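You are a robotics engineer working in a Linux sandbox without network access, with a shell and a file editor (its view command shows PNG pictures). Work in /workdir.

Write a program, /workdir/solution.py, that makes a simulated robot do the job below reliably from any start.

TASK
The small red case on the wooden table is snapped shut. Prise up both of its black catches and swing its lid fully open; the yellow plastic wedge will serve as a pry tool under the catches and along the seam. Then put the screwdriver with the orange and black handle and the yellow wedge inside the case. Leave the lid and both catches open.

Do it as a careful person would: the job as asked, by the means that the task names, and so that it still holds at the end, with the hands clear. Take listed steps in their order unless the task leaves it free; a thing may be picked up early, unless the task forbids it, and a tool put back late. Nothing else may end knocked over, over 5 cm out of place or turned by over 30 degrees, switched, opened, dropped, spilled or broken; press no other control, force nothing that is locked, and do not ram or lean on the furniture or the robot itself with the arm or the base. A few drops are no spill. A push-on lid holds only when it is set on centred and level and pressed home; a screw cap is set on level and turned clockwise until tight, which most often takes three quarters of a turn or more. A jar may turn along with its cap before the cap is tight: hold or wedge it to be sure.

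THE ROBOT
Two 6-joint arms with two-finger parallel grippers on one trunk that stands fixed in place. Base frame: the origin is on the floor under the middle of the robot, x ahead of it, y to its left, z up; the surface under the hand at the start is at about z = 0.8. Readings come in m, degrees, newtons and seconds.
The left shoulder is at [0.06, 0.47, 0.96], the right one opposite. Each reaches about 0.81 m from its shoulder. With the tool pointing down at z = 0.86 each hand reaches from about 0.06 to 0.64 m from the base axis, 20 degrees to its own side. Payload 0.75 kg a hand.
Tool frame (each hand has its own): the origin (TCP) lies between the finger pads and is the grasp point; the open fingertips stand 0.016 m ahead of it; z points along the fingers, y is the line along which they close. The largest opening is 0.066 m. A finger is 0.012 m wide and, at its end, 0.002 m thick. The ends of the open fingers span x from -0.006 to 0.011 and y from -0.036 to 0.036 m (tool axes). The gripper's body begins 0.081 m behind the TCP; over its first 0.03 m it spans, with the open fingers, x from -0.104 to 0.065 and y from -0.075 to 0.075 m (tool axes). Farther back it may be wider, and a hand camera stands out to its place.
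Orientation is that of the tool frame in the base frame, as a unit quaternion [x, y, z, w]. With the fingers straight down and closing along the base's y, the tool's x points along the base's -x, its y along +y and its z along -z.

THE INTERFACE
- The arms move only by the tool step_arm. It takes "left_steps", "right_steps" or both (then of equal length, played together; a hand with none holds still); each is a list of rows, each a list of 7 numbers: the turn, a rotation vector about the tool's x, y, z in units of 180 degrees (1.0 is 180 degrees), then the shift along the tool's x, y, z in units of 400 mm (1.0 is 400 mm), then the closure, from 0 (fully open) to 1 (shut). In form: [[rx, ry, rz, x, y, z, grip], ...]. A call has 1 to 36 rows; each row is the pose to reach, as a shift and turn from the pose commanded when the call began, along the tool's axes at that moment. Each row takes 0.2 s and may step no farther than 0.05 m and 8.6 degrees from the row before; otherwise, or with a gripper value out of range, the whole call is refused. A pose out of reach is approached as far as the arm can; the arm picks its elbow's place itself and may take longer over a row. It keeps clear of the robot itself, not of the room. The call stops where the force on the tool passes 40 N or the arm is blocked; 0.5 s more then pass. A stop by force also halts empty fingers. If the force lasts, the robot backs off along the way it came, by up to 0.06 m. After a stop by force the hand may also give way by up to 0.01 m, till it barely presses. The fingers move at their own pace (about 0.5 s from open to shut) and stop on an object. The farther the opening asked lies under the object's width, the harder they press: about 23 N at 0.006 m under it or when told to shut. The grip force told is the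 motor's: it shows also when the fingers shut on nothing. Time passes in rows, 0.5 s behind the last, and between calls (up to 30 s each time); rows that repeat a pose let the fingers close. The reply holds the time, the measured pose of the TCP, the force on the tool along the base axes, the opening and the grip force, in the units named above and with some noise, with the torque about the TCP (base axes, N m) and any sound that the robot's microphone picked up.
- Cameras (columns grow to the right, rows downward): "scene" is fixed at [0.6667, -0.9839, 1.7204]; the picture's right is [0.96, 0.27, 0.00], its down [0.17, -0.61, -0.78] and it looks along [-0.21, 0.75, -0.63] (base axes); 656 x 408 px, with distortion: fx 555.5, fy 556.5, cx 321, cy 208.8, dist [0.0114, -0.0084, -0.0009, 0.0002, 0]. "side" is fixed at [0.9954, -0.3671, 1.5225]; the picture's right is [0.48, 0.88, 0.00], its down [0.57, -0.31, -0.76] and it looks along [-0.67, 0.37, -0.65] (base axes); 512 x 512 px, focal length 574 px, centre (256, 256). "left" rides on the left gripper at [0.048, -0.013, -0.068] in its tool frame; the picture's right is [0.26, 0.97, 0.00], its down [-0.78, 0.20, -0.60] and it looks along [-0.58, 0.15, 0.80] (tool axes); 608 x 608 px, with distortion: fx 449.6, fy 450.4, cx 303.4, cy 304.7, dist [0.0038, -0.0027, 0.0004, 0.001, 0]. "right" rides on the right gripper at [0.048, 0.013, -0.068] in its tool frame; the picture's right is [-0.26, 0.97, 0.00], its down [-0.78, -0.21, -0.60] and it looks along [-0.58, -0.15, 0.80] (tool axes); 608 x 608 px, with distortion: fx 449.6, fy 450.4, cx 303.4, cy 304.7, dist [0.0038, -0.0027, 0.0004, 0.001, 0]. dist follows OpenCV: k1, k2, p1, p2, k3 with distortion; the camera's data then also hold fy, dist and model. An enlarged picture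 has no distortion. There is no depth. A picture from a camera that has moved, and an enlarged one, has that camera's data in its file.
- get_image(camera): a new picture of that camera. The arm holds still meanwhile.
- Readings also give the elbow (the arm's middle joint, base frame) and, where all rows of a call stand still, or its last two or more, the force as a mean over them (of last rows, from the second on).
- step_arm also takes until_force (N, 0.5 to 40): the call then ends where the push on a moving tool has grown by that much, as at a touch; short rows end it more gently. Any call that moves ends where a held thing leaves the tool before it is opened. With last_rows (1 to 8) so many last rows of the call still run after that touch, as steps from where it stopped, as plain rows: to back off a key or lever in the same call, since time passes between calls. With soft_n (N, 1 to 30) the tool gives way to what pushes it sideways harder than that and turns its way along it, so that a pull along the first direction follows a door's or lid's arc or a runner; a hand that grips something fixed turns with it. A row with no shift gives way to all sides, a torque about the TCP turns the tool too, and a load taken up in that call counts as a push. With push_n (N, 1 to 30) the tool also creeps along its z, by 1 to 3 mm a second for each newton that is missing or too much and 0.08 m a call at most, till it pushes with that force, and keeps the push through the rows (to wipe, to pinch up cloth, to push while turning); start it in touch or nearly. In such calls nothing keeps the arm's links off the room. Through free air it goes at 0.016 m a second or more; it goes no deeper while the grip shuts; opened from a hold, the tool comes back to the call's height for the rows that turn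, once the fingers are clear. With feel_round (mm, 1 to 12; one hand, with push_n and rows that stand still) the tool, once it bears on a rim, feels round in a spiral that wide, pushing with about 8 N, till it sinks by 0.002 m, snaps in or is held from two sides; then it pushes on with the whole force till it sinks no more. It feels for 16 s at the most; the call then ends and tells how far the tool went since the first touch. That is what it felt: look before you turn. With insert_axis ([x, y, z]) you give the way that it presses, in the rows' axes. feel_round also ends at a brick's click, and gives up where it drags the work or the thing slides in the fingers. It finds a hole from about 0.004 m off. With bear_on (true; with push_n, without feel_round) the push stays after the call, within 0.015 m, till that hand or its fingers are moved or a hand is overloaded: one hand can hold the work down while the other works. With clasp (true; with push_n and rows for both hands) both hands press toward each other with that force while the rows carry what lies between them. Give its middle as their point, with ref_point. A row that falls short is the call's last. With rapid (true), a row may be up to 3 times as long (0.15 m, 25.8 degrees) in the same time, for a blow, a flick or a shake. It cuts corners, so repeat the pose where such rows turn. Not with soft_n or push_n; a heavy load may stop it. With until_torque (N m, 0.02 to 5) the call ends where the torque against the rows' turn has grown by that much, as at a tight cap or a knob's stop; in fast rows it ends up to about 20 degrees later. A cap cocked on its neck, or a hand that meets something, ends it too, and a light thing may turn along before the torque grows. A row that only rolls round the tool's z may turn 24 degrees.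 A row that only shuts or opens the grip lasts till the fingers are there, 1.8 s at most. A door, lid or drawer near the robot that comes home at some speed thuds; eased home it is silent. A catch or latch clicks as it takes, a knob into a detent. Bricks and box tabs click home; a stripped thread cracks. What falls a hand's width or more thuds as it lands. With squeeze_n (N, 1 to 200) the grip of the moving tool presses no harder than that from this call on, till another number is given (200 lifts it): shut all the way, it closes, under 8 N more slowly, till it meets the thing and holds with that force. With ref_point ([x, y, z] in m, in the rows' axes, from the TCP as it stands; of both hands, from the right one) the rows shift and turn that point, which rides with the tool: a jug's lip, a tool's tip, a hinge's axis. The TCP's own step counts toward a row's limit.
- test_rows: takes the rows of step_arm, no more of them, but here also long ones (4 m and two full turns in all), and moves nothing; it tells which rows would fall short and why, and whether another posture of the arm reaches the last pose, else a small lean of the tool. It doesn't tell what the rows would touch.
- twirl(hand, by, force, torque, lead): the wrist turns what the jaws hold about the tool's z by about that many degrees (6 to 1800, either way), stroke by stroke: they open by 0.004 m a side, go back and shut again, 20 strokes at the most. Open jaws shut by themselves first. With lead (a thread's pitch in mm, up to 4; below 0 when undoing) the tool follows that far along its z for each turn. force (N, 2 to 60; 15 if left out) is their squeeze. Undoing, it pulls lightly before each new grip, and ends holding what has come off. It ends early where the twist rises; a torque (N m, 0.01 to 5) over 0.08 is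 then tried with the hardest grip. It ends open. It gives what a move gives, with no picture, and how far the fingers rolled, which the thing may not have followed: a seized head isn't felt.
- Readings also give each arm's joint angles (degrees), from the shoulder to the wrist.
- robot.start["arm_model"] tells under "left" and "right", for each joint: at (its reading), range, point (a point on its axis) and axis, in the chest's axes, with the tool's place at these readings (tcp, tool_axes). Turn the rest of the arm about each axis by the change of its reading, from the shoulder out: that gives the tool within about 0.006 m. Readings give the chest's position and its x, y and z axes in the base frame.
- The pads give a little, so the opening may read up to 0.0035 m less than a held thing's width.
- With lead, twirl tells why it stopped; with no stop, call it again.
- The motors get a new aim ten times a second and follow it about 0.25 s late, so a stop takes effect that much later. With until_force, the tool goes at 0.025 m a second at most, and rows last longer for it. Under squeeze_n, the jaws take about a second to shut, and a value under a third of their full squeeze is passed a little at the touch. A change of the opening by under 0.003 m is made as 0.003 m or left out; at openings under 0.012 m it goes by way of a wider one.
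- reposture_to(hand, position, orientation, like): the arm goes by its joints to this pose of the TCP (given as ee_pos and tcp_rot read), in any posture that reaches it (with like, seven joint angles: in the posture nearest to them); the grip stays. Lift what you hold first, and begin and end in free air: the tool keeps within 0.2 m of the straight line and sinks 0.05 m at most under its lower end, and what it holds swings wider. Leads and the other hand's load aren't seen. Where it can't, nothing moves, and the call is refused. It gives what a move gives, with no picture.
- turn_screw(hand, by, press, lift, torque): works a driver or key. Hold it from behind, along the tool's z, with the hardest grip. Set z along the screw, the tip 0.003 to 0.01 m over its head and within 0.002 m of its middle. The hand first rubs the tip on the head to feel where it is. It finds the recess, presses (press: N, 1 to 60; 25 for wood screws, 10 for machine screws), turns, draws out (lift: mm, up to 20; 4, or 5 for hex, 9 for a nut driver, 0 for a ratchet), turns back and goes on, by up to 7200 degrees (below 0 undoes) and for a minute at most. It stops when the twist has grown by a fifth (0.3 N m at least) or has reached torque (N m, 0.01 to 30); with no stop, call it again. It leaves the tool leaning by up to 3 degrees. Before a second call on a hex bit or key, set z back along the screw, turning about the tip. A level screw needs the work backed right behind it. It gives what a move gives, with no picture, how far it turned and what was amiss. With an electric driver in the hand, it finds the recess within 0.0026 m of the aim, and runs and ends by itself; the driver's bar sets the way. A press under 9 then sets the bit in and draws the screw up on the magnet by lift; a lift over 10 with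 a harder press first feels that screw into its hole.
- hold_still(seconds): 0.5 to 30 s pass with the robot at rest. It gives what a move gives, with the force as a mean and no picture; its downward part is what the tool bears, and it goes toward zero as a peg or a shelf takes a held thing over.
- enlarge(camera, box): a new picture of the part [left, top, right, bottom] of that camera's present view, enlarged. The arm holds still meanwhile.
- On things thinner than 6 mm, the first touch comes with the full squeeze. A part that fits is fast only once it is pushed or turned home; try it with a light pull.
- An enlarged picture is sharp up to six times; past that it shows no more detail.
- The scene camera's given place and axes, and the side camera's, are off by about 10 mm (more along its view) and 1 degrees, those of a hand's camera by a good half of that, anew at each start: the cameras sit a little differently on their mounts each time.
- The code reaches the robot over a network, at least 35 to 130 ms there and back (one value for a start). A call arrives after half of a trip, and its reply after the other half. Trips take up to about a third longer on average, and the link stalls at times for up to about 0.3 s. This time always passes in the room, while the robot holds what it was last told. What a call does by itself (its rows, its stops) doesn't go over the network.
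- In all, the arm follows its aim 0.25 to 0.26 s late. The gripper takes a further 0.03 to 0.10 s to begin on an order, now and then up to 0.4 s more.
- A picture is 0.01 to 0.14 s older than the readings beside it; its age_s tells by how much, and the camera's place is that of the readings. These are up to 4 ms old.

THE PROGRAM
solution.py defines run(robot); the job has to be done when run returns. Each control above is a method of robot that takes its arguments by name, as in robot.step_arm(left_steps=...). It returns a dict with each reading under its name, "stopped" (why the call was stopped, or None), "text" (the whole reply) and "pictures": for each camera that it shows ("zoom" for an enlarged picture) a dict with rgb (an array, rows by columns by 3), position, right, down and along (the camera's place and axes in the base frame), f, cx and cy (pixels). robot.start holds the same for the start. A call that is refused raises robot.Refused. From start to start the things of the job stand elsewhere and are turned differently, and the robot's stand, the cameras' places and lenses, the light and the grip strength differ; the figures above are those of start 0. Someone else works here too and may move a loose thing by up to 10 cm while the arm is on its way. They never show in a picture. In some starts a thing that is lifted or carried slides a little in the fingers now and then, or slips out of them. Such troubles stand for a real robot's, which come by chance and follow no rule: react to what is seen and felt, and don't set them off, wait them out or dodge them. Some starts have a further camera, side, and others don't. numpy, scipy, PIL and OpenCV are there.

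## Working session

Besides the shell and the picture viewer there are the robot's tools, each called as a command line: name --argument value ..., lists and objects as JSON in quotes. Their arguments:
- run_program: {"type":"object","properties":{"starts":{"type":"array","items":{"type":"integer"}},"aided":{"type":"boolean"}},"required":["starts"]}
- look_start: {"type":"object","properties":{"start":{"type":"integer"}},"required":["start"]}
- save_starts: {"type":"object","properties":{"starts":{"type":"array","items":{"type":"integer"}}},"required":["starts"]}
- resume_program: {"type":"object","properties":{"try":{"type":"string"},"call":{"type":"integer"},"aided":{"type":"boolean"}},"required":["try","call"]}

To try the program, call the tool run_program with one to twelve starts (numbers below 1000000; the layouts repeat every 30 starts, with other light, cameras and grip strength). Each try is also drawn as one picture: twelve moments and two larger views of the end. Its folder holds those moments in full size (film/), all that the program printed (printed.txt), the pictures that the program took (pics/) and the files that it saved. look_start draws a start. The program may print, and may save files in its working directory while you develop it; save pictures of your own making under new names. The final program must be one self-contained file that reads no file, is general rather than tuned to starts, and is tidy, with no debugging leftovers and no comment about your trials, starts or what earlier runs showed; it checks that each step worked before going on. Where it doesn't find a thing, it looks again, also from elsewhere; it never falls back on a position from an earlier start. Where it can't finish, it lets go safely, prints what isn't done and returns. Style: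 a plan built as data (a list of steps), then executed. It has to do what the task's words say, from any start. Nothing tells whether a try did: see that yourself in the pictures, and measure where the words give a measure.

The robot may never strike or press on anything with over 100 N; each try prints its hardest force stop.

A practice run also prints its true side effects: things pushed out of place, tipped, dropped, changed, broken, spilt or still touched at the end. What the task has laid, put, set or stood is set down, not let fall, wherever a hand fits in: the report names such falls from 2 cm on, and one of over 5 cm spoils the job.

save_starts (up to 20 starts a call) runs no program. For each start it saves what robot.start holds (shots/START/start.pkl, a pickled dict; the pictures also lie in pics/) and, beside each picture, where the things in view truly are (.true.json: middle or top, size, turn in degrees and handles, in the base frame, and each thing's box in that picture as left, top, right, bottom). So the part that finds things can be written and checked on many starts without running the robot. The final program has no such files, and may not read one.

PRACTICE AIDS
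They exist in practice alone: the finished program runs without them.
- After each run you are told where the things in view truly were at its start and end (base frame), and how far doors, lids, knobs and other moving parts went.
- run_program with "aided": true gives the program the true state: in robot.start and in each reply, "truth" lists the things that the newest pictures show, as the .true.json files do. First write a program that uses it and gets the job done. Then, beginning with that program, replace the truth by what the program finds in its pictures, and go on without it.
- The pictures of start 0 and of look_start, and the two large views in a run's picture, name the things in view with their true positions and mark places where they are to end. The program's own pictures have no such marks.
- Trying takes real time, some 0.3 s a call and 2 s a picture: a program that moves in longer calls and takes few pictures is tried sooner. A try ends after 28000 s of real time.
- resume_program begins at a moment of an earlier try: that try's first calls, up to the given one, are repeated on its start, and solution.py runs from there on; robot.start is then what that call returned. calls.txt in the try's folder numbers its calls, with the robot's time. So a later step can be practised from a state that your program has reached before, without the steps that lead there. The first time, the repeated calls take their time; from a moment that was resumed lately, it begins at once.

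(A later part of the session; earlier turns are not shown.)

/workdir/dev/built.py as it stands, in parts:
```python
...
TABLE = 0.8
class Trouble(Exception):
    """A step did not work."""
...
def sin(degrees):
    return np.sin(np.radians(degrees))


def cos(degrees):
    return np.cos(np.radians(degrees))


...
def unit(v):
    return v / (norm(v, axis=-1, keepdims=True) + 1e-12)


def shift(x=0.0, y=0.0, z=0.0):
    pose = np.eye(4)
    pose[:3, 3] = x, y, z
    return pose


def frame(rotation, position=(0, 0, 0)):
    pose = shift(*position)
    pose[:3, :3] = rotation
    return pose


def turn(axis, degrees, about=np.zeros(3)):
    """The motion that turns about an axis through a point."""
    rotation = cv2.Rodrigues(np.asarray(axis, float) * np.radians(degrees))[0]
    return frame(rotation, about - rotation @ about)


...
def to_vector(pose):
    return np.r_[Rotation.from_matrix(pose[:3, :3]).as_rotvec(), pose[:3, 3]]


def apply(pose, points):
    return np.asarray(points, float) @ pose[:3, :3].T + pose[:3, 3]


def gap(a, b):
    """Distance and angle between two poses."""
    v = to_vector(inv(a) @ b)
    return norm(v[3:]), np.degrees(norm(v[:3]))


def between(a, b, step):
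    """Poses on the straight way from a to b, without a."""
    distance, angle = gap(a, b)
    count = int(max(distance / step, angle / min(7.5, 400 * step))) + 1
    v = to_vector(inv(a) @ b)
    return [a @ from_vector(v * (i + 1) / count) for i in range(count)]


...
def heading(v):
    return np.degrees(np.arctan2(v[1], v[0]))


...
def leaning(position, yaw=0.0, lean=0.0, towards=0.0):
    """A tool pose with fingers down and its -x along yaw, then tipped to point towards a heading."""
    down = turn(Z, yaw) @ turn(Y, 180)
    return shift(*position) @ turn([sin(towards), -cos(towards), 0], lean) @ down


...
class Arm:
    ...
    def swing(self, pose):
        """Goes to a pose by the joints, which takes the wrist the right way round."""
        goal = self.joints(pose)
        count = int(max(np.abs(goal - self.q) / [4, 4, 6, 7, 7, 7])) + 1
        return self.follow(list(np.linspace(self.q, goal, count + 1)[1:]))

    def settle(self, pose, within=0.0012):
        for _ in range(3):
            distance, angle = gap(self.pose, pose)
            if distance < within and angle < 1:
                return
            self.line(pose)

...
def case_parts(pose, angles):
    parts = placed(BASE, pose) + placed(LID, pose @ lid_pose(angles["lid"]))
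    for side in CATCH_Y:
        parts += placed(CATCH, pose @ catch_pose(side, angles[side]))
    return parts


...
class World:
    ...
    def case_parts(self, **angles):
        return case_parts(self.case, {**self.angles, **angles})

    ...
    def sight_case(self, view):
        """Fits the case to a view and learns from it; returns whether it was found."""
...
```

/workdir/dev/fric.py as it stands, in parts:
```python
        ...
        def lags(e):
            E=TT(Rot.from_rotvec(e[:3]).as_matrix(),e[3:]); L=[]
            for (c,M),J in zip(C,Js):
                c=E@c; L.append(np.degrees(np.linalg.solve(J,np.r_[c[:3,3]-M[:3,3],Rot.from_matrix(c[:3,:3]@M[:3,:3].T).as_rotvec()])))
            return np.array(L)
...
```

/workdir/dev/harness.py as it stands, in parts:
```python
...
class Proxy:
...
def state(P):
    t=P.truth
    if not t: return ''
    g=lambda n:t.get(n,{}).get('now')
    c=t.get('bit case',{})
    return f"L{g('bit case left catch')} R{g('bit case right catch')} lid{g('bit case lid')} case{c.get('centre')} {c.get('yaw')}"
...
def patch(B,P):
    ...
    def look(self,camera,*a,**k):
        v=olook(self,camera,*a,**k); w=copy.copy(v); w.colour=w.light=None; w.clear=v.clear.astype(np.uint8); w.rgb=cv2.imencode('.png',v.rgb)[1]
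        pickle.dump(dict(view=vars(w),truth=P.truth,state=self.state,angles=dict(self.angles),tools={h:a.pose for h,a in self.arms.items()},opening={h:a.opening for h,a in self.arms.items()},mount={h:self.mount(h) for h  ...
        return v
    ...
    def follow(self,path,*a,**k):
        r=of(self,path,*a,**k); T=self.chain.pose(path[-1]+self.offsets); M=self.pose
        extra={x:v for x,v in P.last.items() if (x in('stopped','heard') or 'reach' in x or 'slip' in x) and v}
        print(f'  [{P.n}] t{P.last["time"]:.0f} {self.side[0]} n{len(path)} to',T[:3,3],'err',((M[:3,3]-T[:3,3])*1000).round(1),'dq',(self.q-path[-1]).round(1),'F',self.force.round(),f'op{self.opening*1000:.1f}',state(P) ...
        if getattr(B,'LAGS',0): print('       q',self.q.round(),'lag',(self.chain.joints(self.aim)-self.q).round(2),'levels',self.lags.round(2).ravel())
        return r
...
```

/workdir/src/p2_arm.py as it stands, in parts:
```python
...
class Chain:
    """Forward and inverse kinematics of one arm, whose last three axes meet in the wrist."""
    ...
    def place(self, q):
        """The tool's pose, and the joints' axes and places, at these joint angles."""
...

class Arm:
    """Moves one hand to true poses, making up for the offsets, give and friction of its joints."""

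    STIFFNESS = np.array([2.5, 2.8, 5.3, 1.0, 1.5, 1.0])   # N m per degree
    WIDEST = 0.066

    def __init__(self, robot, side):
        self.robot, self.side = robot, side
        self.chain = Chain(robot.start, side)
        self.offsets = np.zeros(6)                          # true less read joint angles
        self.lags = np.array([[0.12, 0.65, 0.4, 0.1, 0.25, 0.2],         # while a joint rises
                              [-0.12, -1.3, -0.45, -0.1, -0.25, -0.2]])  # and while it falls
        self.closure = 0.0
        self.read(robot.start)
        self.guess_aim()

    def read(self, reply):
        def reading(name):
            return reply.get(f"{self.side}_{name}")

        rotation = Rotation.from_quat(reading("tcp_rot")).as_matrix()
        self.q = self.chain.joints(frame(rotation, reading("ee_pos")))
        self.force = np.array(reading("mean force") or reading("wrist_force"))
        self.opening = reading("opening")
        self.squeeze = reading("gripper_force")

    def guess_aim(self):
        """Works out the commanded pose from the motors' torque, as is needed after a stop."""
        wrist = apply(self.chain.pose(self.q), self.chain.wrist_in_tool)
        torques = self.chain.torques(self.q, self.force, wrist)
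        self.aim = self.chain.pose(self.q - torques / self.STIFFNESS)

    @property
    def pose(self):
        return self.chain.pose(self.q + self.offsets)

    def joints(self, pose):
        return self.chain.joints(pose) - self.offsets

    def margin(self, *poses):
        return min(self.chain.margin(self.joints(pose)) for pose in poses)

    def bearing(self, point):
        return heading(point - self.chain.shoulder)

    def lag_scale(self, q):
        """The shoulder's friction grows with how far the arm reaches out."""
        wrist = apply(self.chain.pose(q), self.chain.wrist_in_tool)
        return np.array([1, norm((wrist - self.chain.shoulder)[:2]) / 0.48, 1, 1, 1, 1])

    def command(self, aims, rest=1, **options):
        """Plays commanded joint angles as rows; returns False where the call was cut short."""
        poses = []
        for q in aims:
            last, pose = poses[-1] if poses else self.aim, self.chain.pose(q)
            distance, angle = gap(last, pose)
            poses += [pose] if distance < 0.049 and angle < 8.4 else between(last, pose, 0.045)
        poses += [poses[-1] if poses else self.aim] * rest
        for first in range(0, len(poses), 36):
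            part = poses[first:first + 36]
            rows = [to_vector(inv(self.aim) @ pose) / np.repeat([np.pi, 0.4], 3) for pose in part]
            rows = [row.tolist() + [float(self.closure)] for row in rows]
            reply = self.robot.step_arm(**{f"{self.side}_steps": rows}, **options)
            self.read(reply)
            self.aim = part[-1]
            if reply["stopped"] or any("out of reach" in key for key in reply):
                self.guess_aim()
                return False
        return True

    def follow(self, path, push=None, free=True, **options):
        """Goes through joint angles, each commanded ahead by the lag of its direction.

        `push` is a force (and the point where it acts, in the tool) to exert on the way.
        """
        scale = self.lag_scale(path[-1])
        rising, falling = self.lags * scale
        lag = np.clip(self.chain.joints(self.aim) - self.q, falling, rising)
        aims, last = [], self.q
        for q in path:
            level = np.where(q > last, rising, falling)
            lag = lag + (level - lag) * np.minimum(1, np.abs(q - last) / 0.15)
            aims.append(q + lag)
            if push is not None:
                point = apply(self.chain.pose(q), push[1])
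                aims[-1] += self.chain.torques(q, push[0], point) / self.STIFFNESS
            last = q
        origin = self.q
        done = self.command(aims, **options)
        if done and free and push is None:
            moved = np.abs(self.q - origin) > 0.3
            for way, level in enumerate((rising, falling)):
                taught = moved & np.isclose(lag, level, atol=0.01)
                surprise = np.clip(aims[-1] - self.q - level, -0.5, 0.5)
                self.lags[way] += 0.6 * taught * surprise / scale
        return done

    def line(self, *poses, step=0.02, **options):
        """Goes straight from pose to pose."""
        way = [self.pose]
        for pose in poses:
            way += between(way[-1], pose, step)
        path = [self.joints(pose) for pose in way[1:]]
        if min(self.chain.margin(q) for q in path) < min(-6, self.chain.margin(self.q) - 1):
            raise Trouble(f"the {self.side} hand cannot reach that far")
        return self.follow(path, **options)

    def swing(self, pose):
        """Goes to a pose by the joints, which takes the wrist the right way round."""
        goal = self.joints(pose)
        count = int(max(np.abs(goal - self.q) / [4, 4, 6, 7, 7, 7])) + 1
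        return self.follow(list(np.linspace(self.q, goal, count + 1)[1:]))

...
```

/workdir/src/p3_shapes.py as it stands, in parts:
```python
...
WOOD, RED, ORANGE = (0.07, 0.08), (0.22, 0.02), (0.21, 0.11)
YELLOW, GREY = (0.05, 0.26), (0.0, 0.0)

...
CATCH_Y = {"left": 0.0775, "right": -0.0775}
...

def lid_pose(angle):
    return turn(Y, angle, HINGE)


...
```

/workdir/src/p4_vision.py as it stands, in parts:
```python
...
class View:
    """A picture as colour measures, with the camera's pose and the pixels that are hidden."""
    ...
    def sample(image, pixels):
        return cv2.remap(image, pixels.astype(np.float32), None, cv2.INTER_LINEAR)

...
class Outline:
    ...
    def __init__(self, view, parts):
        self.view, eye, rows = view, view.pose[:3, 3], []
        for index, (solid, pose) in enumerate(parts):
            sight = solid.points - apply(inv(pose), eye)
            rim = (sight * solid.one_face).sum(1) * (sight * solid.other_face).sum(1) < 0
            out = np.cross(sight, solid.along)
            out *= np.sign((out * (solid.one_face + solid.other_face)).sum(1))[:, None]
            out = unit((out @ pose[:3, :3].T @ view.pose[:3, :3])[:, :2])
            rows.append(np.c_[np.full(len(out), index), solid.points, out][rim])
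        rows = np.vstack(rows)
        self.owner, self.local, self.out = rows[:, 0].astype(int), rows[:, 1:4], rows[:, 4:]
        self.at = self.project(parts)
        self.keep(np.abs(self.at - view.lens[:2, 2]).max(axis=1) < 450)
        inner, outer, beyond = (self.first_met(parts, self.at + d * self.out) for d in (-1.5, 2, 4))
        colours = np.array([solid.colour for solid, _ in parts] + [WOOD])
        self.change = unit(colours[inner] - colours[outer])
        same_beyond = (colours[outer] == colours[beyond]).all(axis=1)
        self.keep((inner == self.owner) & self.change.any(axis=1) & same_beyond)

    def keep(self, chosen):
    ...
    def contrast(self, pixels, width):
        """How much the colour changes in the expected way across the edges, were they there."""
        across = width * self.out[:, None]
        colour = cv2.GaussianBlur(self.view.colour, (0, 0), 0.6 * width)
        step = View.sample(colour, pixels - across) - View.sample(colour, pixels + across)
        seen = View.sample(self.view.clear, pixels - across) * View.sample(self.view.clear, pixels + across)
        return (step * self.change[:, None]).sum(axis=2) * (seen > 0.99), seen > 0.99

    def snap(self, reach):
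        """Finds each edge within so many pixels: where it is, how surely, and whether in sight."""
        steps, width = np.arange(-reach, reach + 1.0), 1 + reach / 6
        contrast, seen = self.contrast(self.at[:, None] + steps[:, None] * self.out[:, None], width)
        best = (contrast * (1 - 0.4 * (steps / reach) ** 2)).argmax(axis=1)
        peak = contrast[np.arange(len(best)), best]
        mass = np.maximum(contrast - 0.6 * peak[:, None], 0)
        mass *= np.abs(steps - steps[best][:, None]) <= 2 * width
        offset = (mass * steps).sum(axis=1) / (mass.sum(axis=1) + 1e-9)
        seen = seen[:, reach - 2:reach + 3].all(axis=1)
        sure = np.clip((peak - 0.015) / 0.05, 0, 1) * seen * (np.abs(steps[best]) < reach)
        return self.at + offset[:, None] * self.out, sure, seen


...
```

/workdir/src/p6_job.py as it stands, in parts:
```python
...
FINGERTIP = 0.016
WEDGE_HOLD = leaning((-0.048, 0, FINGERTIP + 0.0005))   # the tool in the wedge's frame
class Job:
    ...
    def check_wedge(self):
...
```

View /workdir/dev/a.png

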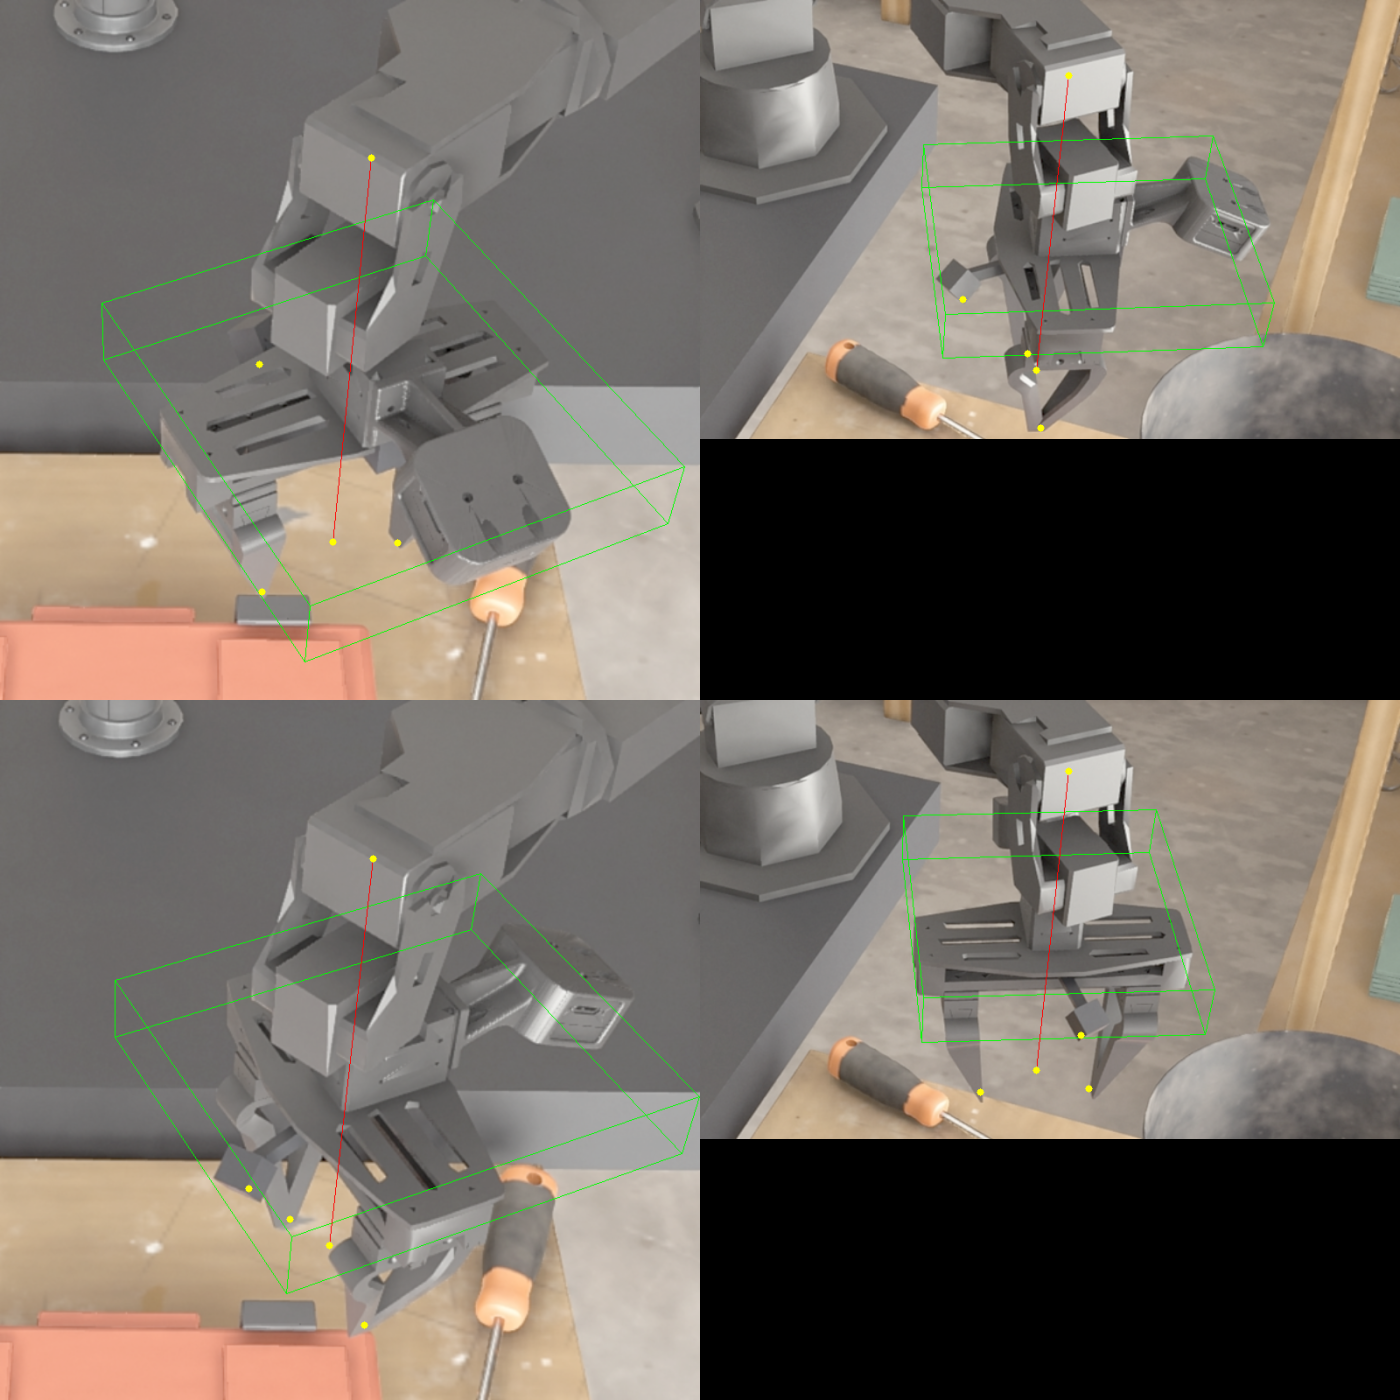

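```bash
cd /workdir && python - <<'E'
s=open('src/p2_arm.py').read()
s=s[:s.index('class Arm:')]+'''class Arm:
    """Moves one hand to true poses, making up for the offsets, give and friction of its joints."""

    STIFFNESS = np.array([2.8, 2.5, 4.5, 1.0, 1.7, 0.4])    # N m per degree
    WIDEST = 0.066

    def __init__(self, robot, side):
        self.robot, self.side = robot, side
        self.chain = Chain(robot.start, side)
        self.offsets = np.zeros(6)                          # true less read joint angles
        self.friction = np.array([[0.3, 2.0, 1.5, 0.12, 0.4, 0.07],         # while a joint rises
                                  [-0.3, -3.2, -2.0, -0.12, -0.4, -0.07]])  # and while it falls
        self.closure = 0.0
        self.read(robot.start)
        self.aim = self.chain.pose(self.likely_aim())

    def read(self, reply):
        def reading(name):
            return reply.get(f"{self.side}_{name}")

        pose = frame(Rotation.from_quat(reading("tcp_rot")).as_matrix(), reading("ee_pos"))
        self.q = self.chain.joints(pose)
        self.force = np.array(reading("mean force") or reading("wrist_force"))
        self.opening = reading("opening")
        _, axes, points = self.chain.place(self.q)
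        self.effort = -np.cross(axes, points[4] - points) @ self.force - axes @ reading("moment")

    def sag(self, q):
        """How far the joints give under the part of the arm's weight that is not made up for."""
        pose, axes, points = self.chain.place(q)
        torques = np.cross(axes, apply(pose, -0.1 * Z) - points) @ (-3.5 * Z)
        torques[1] += np.cross(axes[1], points[2] - points[1]) @ (-4.0 * Z)
        return torques / self.STIFFNESS

    def likely_aim(self):
        return self.q - self.sag(self.q) + self.effort / self.STIFFNESS

    @property
    def pose(self):
        return self.chain.pose(self.q + self.offsets)

    def joints(self, pose):
        return self.chain.joints(pose) - self.offsets

    def margin(self, *poses):
        return min(self.chain.margin(self.joints(pose)) for pose in poses)

    def bearing(self, point):
        return heading(point - self.chain.shoulder)

    def balls(self, pose, opening):
        """Balls (x, y, z, radius) that hold the hand and forearm; the fingers' ends come first."""
        fingers = [(x, side * (opening / 2 + y), z, radius)
                   for x, y, z, radius in FINGER_BALLS for side in (1, -1)]
        balls = np.array(fingers + HAND_BALLS)
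        balls[:, :3] = apply(pose, balls[:, :3])
        _, _, points = self.chain.place(self.chain.joints(pose))
        forearm = np.linspace(points[4], points[2], 6)[1:]
        return np.r_[balls, np.c_[forearm, np.full(5, 0.04)]]

    def command(self, aims, rest=2, **options):
        """Plays commanded joint angles as rows; returns False where the call was cut short."""
        poses = []
        for q in aims:
            last, pose = poses[-1] if poses else self.aim, self.chain.pose(q)
            distance, angle = gap(last, pose)
            poses += [pose] if distance < 0.049 and angle < 8.4 else between(last, pose, 0.045)
        poses += [poses[-1] if poses else self.aim] * rest
        for first in range(0, len(poses), 36):
            part = poses[first:first + 36]
            rows = [to_vector(inv(self.aim) @ pose) / np.repeat([np.pi, 0.4], 3) for pose in part]
            rows = [row.tolist() + [float(self.closure)] for row in rows]
            reply = self.robot.step_arm(**{f"{self.side}_steps": rows}, **options)
            self.read(reply)
            self.aim = part[-1]
            if reply["stopped"] or any("out of reach" in key for key in reply):
                self.aim = self.chain.pose(self.likely_aim())
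                return False
        return True

    def follow(self, path, push=None, **options):
        """Goes through joint angles, each commanded ahead by the friction of its direction.

        `push` is a force to exert on the way, with the point in the tool where it acts.
        """
        last = ([self.q] + path)[-2]
        if np.abs(path[-1] - last).max() > 1.5:
            path = path[:-1] + [last + part * (path[-1] - last) for part in (0.6, 0.9, 1)]
        rising, falling = self.friction
        drag = (self.chain.joints(self.aim) - self.q + self.sag(self.q)) * self.STIFFNESS
        drag, aims, origin = np.clip(drag, falling, rising), [], self.q
        for last, q in zip([origin] + path, path):
            drag += (np.where(q > last, rising, falling) - drag) * np.minimum(1, np.abs(q - last) / 0.15)
            torques = drag
            if push is not None:
                torques = drag + self.chain.torques(q, push[0], apply(self.chain.pose(q), push[1]))
            aims.append(q - self.sag(q) + torques / self.STIFFNESS)
        done = self.command(aims, **options)
        if done and push is None and self.q[2] > 50 and gap(self.pose, self.chain.pose(q + self.offsets))[0] < 0.012:
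            self.aim = self.chain.pose(aims[-1] + 0.5 * (self.likely_aim() - aims[-1]))
            taught = np.isclose(drag, self.friction, rtol=0.02) & (np.abs(self.q - origin) > 1)
            self.friction += 0.3 * taught * np.clip(self.effort - self.friction, 0.4 * falling, 0.4 * rising)
        return done

'''+s[s.index('    def line(self'):]
open('src/p2_arm.py','w').write(s)
s=open('src/p3_shapes.py').read()
s=s.replace('''

def lid_pose''','''FINGER_BALLS = [(0, 0.003, 0.009, 0.007), (-0.005, 0.008, -0.014, 0.015), (-0.01, 0.013, -0.048, 0.025)]
HAND_BALLS = [(-0.009, y, -0.088, 0.034) for y in (-0.052, -0.018, 0.018, 0.052)] + [
    (0.053, 0, -0.078, 0.022), (-0.08, 0, -0.117, 0.036), (-0.04, 0, -0.125, 0.025),
    (0, 0, -0.14, 0.038), (0, 0, -0.195, 0.042)]


def room_between(balls, others):
    distances = norm(balls[:, None, :3] - others[None, :, :3], axis=2)
    return (distances - balls[:, 3:] - others[:, 3]).min()


def room_from(balls, parts):
    """About how far the balls keep from the table and the placed solids."""
    room = balls[:, 2] - TABLE
    for solid, pose in parts:
        local = apply(inv(pose), balls[:, :3])
        nearest = np.clip(local, solid.corners.min(axis=0), solid.corners.max(axis=0))
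        room = np.minimum(room, norm(local - nearest, axis=1))
    return (room - balls[:, 3]).min()


def lid_pose''')
open('src/p3_shapes.py','w').write(s)
s=open('src/p4_vision.py').read()
s=s.replace('''        self.change = unit(colours[inner] - colours[outer])
''','''        self.change = unit(colours[inner] - colours[outer])
        self.lowest = (colours[outer] * self.change).sum(axis=1, keepdims=True) - 0.02
        self.highest = (colours[inner] * self.change).sum(axis=1, keepdims=True) + 0.02
''')
a=s.index('        across = width * self.out'); b=s.index('    def snap')
s=s[:a]+'''        colour = cv2.GaussianBlur(self.view.colour, (0, 0), 0.6 * width)
        sides = [pixels + way * width * self.out[:, None] for way in (-1, 1)]
        inner, outer = (np.clip((View.sample(colour, side) * self.change[:, None]).sum(axis=2),
                                self.lowest, self.highest) for side in sides)
        seen = np.minimum(*(View.sample(self.view.clear, side) for side in sides)) > 0.99
        return (inner - outer) * seen, seen

'''+s[b:]
open('src/p4_vision.py','w').write(s)
s=open('src/p3_shapes.py').read().replace("YELLOW, GREY = (0.05, 0.26)","YELLOW, GREY = (0.02, 0.16)")
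open('src/p3_shapes.py','w').write(s)
s=open('src/p6_job.py').read()
s=s[:s.index('PLAN = ')].rstrip()+'''

    def tip_in_case(self):
        return (inv(self.world.case) @ self.right.pose @ self.held["right"])[:3, 3]

    def prying(self, side, x, z, tilt, roll, yaw=0.0):
        """The right tool's pose that has the wedge point at a catch, its tip's low corner at x, z."""
        corner = shift(x, CATCH_Y[side] - 0.011 * cos(roll), z) @ turn(Z, yaw) @ turn(X, roll)
        wedge = corner @ turn(Z, 180) @ turn(Y, tilt) @ shift(y=-0.011)
        return self.world.case @ wedge @ inv(self.held["right"])

    def choose_pry(self, side):
        options = sorted(product((25, 30, 35), range(0, 50, 5), (0, 10, 20)),
                         key=lambda o: (o[0] - 25) + o[1] + 0.7 * o[2])
        for elbow in (55, 45, 35, 26):
            for option in options:
                q = self.right.joints(self.prying(side, -0.075, 0.07, *option))
                if q[2] > elbow and self.right.chain.margin(q) > 2:
                    return option
        raise Trouble(f"the {side} catch is out of reach")

    def choose_press(self, side, avoid):
        arm, best = self.left, (np.inf, None)
        for x, y, lean, towards in product(np.linspace(-0.04, 0.06, 6), np.linspace(-0.08, 0.08, 9),
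                                           (20, 30, 40), (-90, -70, -50, -30)):
            cost = abs(y - CATCH_Y[side]) - 0.2 * x + lean / 4000
            tips = np.array([x, y]) + np.outer([1, -1], [sin(towards), -cos(towards)]) * 0.035
            if cost > best[0] or (np.abs(tips) > [0.08, 0.112]).any():
                continue
            pose = self.world.case @ leaning((x, y, 0.0693 + 0.006 * sin(lean)), towards, lean, towards)
            pose = pose @ shift(z=-FINGERTIP)
            q = arm.joints(pose)
            if q[2] > 42 and arm.chain.margin(q) > 2 and room_between(arm.balls(pose, 0.066), avoid) > 0.02:
                best = (cost, pose)
        if best[1] is None:
            raise Trouble("the left hand finds no place to hold the case down")
        return best[1]


PLAN = [("survey",), ("calibrate", "left"), ("calibrate", "right"), ("take_wedge",)]
'''
open('src/p6_job.py','w').write(s)
s=open('dev/harness.py').read()
s=s.replace("""'lag',(self.chain.joints(self.aim)-self.q).round(2),'levels',self.lags.round(2).ravel())""","""'effort',self.effort.round(1),'aim-likely',(self.chain.joints(self.aim)-self.likely_aim()).round(1),'fr',self.friction[:,:3].round(1).ravel())""")
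s=s.replace("""case{c.get('centre')} {c.get('yaw')}\"""","""case{c.get('centre',[0]*3)[:2]} {c.get('yaw')}\".replace('-0.0 ','0 ')""")
open('dev/harness.py','w').write(s)
E
cat > dev/t11.py <<'E'
from load import *
import types
class Fake: pass
for s in (0,2,3,4,5,6,7,11,16,19):
    R=Fake(); R.start=pickle.load(open(f'shots/{s}/start.pkl','rb')); J=Job(R)
    c=[t for t in json.load(open(f'shots/{s}/pics/000_scene.true.json'))['things'] if t['name']=='bit case'][0]['centre']
    J.world.state[:2]=c[:2]; J.held['right']=inv(WEDGE_HOLD)
    for side in('right','left'):
        t=time.time()
        try:
            o=J.choose_pry(side); T=J.prying(side,-.075,.07,*o); avoid=np.vstack([J.right.balls(p,.022) for p in (T,shift(z=.03)@T,shift(-.03,.02,0)@T)])
            print(s,c[:2],side,o,J.right.joints(T).round(),end=' ')
            P=J.choose_press(side,avoid); L=inv(J.world.case)@P@shift(z=.016); print('press',(L[:3,3]*1000).round(),'lean',round(np.degrees(np.arccos(-L[2,2]))),round(heading(L[:3,2])),J.left.joints(P).round(),round(time.time()-t,1))
        except Trouble as e: print(e)
E
python dev/t11.py
```

```text
0 [0.513, -0.02] right (25, 0, 0) [  48.   33.   75.  -22.   57. -122.] press [ 0.  0. 73.] lean 40 -90 [ 38.  54.  46.  36.  59. -65.] 0.1
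0 [0.513, -0.02] left (25, 25, 0) [  53.   45.   57.   -9.   44. -117.] the left hand finds no place to hold the case down
2 [0.52, 0.046] right (25, 5, 0) [  51.   42.   60.  -19.   60. -121.] press [ 20. -20.  73.] lean 40 -90 [ 32.  52.  48.  38.  61. -71.] 0.2
2 [0.52, 0.046] left (25, 45, 0) [  53.   49.   57.    7.   24. -122.] press [40. 80. 73.] lean 40 -90 [ 22.  45.  63.  42.  62. -85.] 0.3
3 [0.47, -0.06] right (25, 0, 0) [  49.   22.   93.  -25.   50. -117.] press [ 0. -0. 73.] lean 40 -90 [ 44.  52.  50.  35.  54. -61.] 0.1
3 [0.47, -0.06] left (25, 10, 0) [  57.   41.   62.  -19.   57. -113.] the left hand finds no place to hold the case down
4 [0.47, -0.112] right (25, 0, 0) [  44.   16.  103.  -25.   45. -121.] press [20. 20. 73.] lean 40 -70 [ 48.  55.  43.  19.  45. -31.] 0.1
4 [0.47, -0.112] left (25, 0, 0) [  57.   38.   67.  -23.   63. -115.] the left hand finds no place to hold the case down
5 [0.47, 0.042] right (25, 0, 0) [  57.   38.   67.  -23.   63. -115.] press [ 40. -20.  72.] lean 30 -90 [ 37.  50.  49.  26.  64. -61.] 0.2
5 [0.47, 0.042] left (25, 35, 0) [  58.   46.   59.   -9.   34. -108.] the left hand finds no place to hold the case down
6 [0.47, 0.008] right (25, 0, 0) [  54.   32.   77.  -24.   58. -115.] press [ 40. -20.  73.] lean 40 -90 [ 37.  52.  50.  37.  58. -67.] 0.2
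6 [0.47, 0.008] left (25, 25, 0) [  58.   44.   58.  -13.   45. -110.] the left hand finds no place to hold the case down
7 [0.428, -0.02] right (25, 0, 0) [  57.   23.   91.  -26.   54. -110.] press [ 40. -20.  72.] lean 30 -90 [ 45.  53.  44.  23.  63. -52.] 0.2
7 [0.428, -0.02] left (25, 10, 0) [  63.   44.   55.  -20.   62. -108.] the left hand finds no place to hold the case down
11 [0.52, 0.027] right (25, 0, 0) [  51.   42.   60.  -22.   64. -122.] press [20.  0. 73.] lean 40 -90 [ 32.  52.  49.  38.  61. -71.] 0.2
11 [0.52, 0.027] left (25, 40, 0) [  52.   47.   58.    2.   29. -120.] press [40. 80. 73.] lean 40 -90 [ 24.  47.  59.  41.  62. -82.] 0.3
16 [0.521, -0.02] right (25, 0, 0) [  48.   34.   73.  -22.   57. -123.] press [40. 20. 73.] lean 40 -70 [ 37.  52.  50.  29.  47. -47.] 0.2
16 [0.521, -0.02] left (25, 30, 0) [  51.   43.   62.   -4.   37. -120.] the left hand finds no place to hold the case down
19 [0.422, -0.07] right (25, 0, 0) [  53.   16.  103.  -27.   49. -111.] press [40. -0. 73.] lean 40 -90 [ 45.  52.  49.  34.  54. -60.] 0.2
19 [0.422, -0.07] left (25, 0, 0) [  63.   41.   61.  -24.   68. -109.] the left hand finds no place to hold the case down
```

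```bash
cd /workdir && python - <<'E'
s=open('src/p6_job.py').read()
a=s.index('    def choose_press'); b=s.index('PLAN = ')
s=s[:a]+'''    def choose_press(self, side, avoid):
        """A pose of the left hand with both fingertips on the lid, as near the catch's line as can be."""
        arm, parts = self.left, self.world.case_parts()
        options = product(np.linspace(-0.045, 0.075, 7), np.linspace(-0.1, 0.1, 11), (15, 28, 40),
                          range(-140, -20, 20), (0, 180))
        options = sorted(options, key=lambda o: abs(o[1] - CATCH_Y[side]) - 0.2 * o[0] + o[2] / 4000)
        for x, y, lean, towards, flip in options:
            tips = np.array([x, y]) + np.outer([1, -1], [sin(towards), -cos(towards)]) * 0.034
            if (np.abs(tips) > [0.082, 0.114]).any():
                continue
            pose = leaning((x, y, 0.069 + 0.006 * sin(lean)), towards + flip, lean, towards)
            pose = self.world.case @ pose @ shift(z=-FINGERTIP)
            q = arm.joints(pose)
            if q[2] > 42 and arm.chain.margin(q) > 2:
                balls = arm.balls(pose, arm.WIDEST)
                if room_between(balls, avoid) > 0.015 and room_from(balls[6:], parts) > 0.008:
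                    return pose
        raise Trouble("the left hand finds no place to hold the case down")


'''+s[b:]
open('src/p6_job.py','w').write(s)
E
python dev/t11.py
cat > solution.py <<'E'
import sys; sys.path.insert(0,'/workdir/dev')
import harness, pickle, numpy as np
def ready(job,B,P,side):
    R,L,W=job.right,job.left,job.world; sh=B.shift
    o=job.o=job.choose_pry(side); T=job.prying(side,-.075,.07,*o); print(o)
    hover=job.prying(side,-.06,.095,*o)
    R.swing(sh(z=.06)@hover); R.line(hover); W.sight_case(W.look('right')); job.check_wedge()
    avoid=np.vstack([R.balls(p,.022) for p in (T,hover,sh(-.03,.02,0)@T)])
    press=job.press=job.choose_press(side,avoid); print('press',B.inv(W.case)@press@sh(z=.016))
    L.swing(sh(0,.04,.07)@press); L.line(sh(z=.015)@press); L.settle(sh(z=.015)@press); L.line(sh(z=-.002)@press,step=.005)
    at=L.pose
    for f in(8,15,22): L.line(at,push=(np.array([0,0,-f]),.016*B.Z),rest=3); W.look('side')
def pry(job,B,P,side):
    R,L,W=job.right,job.left,job.world; sh=B.shift; o=job.o
    W.sight_case(W.look('right'))
    tip=job.held['right'][:3,3]; axis=(job.prying(side,0,0,*o)@job.held['right'])[:3,0]
    R.line(job.prying(side,-.07,.075,*o),step=.008); R.settle(job.prying(side,-.07,.075,*o)); print('tip',job.tip_in_case()*1000); W.look('right')
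    R.line(job.prying(side,-.078,.068,*o),job.prying(side,-.087,.0675,*o),step=.004,push=(2*axis,tip)); print('tip',job.tip_in_case()*1000); W.look('right')
    for f in(5,8,11,14,17,20,23,26):
        ok=R.line(job.prying(side,-.088,.0675,*o),push=(f*axis,tip),rest=3); print(f,'tip',job.tip_in_case()*1000,'left',L.pose[:3,3],P.last['left_wrist_force']); W.look('right')
        if not ok or job.tip_in_case()[0]<-.1: break
    job.check_wedge(); W.look('side')
def run(robot): harness.run(robot,plan=[("survey",), ("calibrate", "left"), ("calibrate", "right"), ("take_wedge",),lambda *a:ready(*a,'right'),lambda *a:pry(*a,'right')],flags=dict(LAGS=1))
E
```

```text
0 [0.513, -0.02] right (25, 0, 0) [  48.   33.   75.  -22.   57. -122.] press [15.  0. 73.] lean 40 -80 [ 39.  52.  49.  33.  52. -56.] 0.3
0 [0.513, -0.02] left (25, 25, 0) [  53.   45.   57.   -9.   44. -117.] press [ 35. 100.  72.] lean 28 -80 [ 32.  47.  55.  24.  61. 123.] 0.1
2 [0.52, 0.046] right (25, 5, 0) [  51.   42.   60.  -19.   60. -121.] press [ 35. -40.  73.] lean 40 -80 [ 35.  54.  46.  34.  55. 121.] 0.2
2 [0.52, 0.046] left (25, 45, 0) [  53.   49.   57.    7.   24. -122.] press [35. 80. 72.] lean 28 -100 [ 26.  51.  47.  28.  76. -80.] 0.0
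3 [0.47, -0.06] right (25, 0, 0) [  49.   22.   93.  -25.   50. -117.] press [ 15. -20.  73.] lean 40 -80 [ 46.  55.  44.  28.  50. 134.] 0.2
3 [0.47, -0.06] left (25, 10, 0) [  57.   41.   62.  -19.   57. -113.] press [35. 80. 73.] lean 40 -100 [ 34.  51.  51.  40.  65. 100.] 0.0
4 [0.47, -0.112] right (25, 0, 0) [  44.   16.  103.  -25.   45. -121.] press [15. 20. 73.] lean 40 -60 [ 51.  52.  49.   9.  39. 166.] 0.3
4 [0.47, -0.112] left (25, 0, 0) [  57.   38.   67.  -23.   63. -115.] press [ 15. 100.  73.] lean 40 -100 [ 38.  52.  50.  40.  64. 104.] 0.2
5 [0.47, 0.042] right (25, 0, 0) [  57.   38.   67.  -23.   63. -115.] press [ 35. -40.  73.] lean 40 -100 [ 35.  54.  45.  39.  67. -76.] 0.2
5 [0.47, 0.042] left (25, 35, 0) [  58.   46.   59.   -9.   34. -108.] press [35. 80. 71.] lean 15 -120 [32. 48. 49. 15. 82. 90.] 0.0
6 [0.47, 0.008] right (25, 0, 0) [  54.   32.   77.  -24.   58. -115.] press [ -5. -40.  73.] lean 40 -100 [ 40.  51.  51.  39.  61. 106.] 0.2
6 [0.47, 0.008] left (25, 25, 0) [  58.   44.   58.  -13.   45. -110.] press [35. 80. 72.] lean 28 -100 [ 31.  44.  60.  28.  68. 102.] 0.0
7 [0.428, -0.02] right (25, 0, 0) [  57.   23.   91.  -26.   54. -110.] press [ 15. -40.  73.] lean 40 -100 [ 44.  52.  50.  38.  59. 110.] 0.2
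7 [0.428, -0.02] left (25, 10, 0) [  63.   44.   55.  -20.   62. -108.] press [35. 80. 72.] lean 28 -120 [35. 48. 53. 29. 78. 90.] 0.0
11 [0.52, 0.027] right (25, 0, 0) [  51.   42.   60.  -22.   64. -122.] press [ 35. -20.  73.] lean 40 -80 [ 35.  54.  46.  34.  55. 121.] 0.2
11 [0.52, 0.027] left (25, 40, 0) [  52.   47.   58.    2.   29. -120.] press [35. 80. 73.] lean 40 -100 [ 24.  52.  50.  41.  72. -87.] 0.0
16 [0.521, -0.02] right (25, 0, 0) [  48.   34.   73.  -22.   57. -123.] press [15.  0. 73.] lean 40 -80 [ 38.  54.  46.  32.  53. -55.] 0.3
16 [0.521, -0.02] left (25, 30, 0) [  51.   43.   62.   -4.   37. -120.] press [15. 80. 73.] lean 40 -100 [29. 53. 48. 40. 70. 97.] 0.0
19 [0.422, -0.07] right (25, 0, 0) [  53.   16.  103.  -27.   49. -111.] press [ 35. -20.  73.] lean 40 -80 [ 49.  51.  51.  28.  46. 135.] 0.2
19 [0.422, -0.07] left (25, 0, 0) [  63.   41.   61.  -24.   68. -109.] press [35. 80. 73.] lean 40 -120 [ 36.  55.  43.  40.  80. -91.] 0.0
```

run_program --starts '[6]' --aided true

```text
start 6: the program ran to its end; ended at 140 s after 78 calls; force stops 1, the hardest at 40 N; side effects: wedge is still touched; picture: runs/013_start6/film.png
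truly, at the start (base frame, m): bit case left catch middle [0.37, 0.086, 0.852], turned to -0.0 degrees (shut 0.0, open 80.0); bit case right catch middle [0.37, -0.069, 0.852], turned to -0.0 degrees (shut 0.0, open 80.0); bit case lid middle [0.47, 0.008, 0.856], turned to -0.0 degrees (shut 0.0, open 105.0); cross screwdriver middle [0.327, 0.207, 0.815], turned -16.0 degrees; tile wedge middle [0.327, -0.179, 0.807], turned 116.0 degrees; bit case middle [0.47, 0.008, 0.821], turned -90.0 degrees
truly, at the end (base frame, m): bit case left catch middle [0.364, 0.091, 0.852], turned to -0.0 degrees (shut 0.0, open 80.0); bit case right catch middle [0.356, -0.064, 0.852], turned to 0.1 degrees (shut 0.0, open 80.0); bit case lid middle [0.46, 0.009, 0.856], turned to -0.0 degrees (shut 0.0, open 105.0); cross screwdriver middle [0.327, 0.207, 0.815], turned -16.0 degrees; tile wedge middle [0.401, -0.064, 0.888], turned 1.0 degrees; bit case middle [0.46, 0.009, 0.821], turned -93.0 degrees
truly, parts that move: bit case left catch turns from 0 (shut) to 80 (open) degrees: -0 at the start, -0 to -0 on the way, -0 at the end; bit case right catch turns from 0 (shut) to 80 (open) degrees: -0 at the start, -0 to 0.1 on the way, 0.1 at the end; bit case lid turns from 0 (shut) to 105 (open) degrees: -0 at the start, -0 to -0 on the way, -0 at the end
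```

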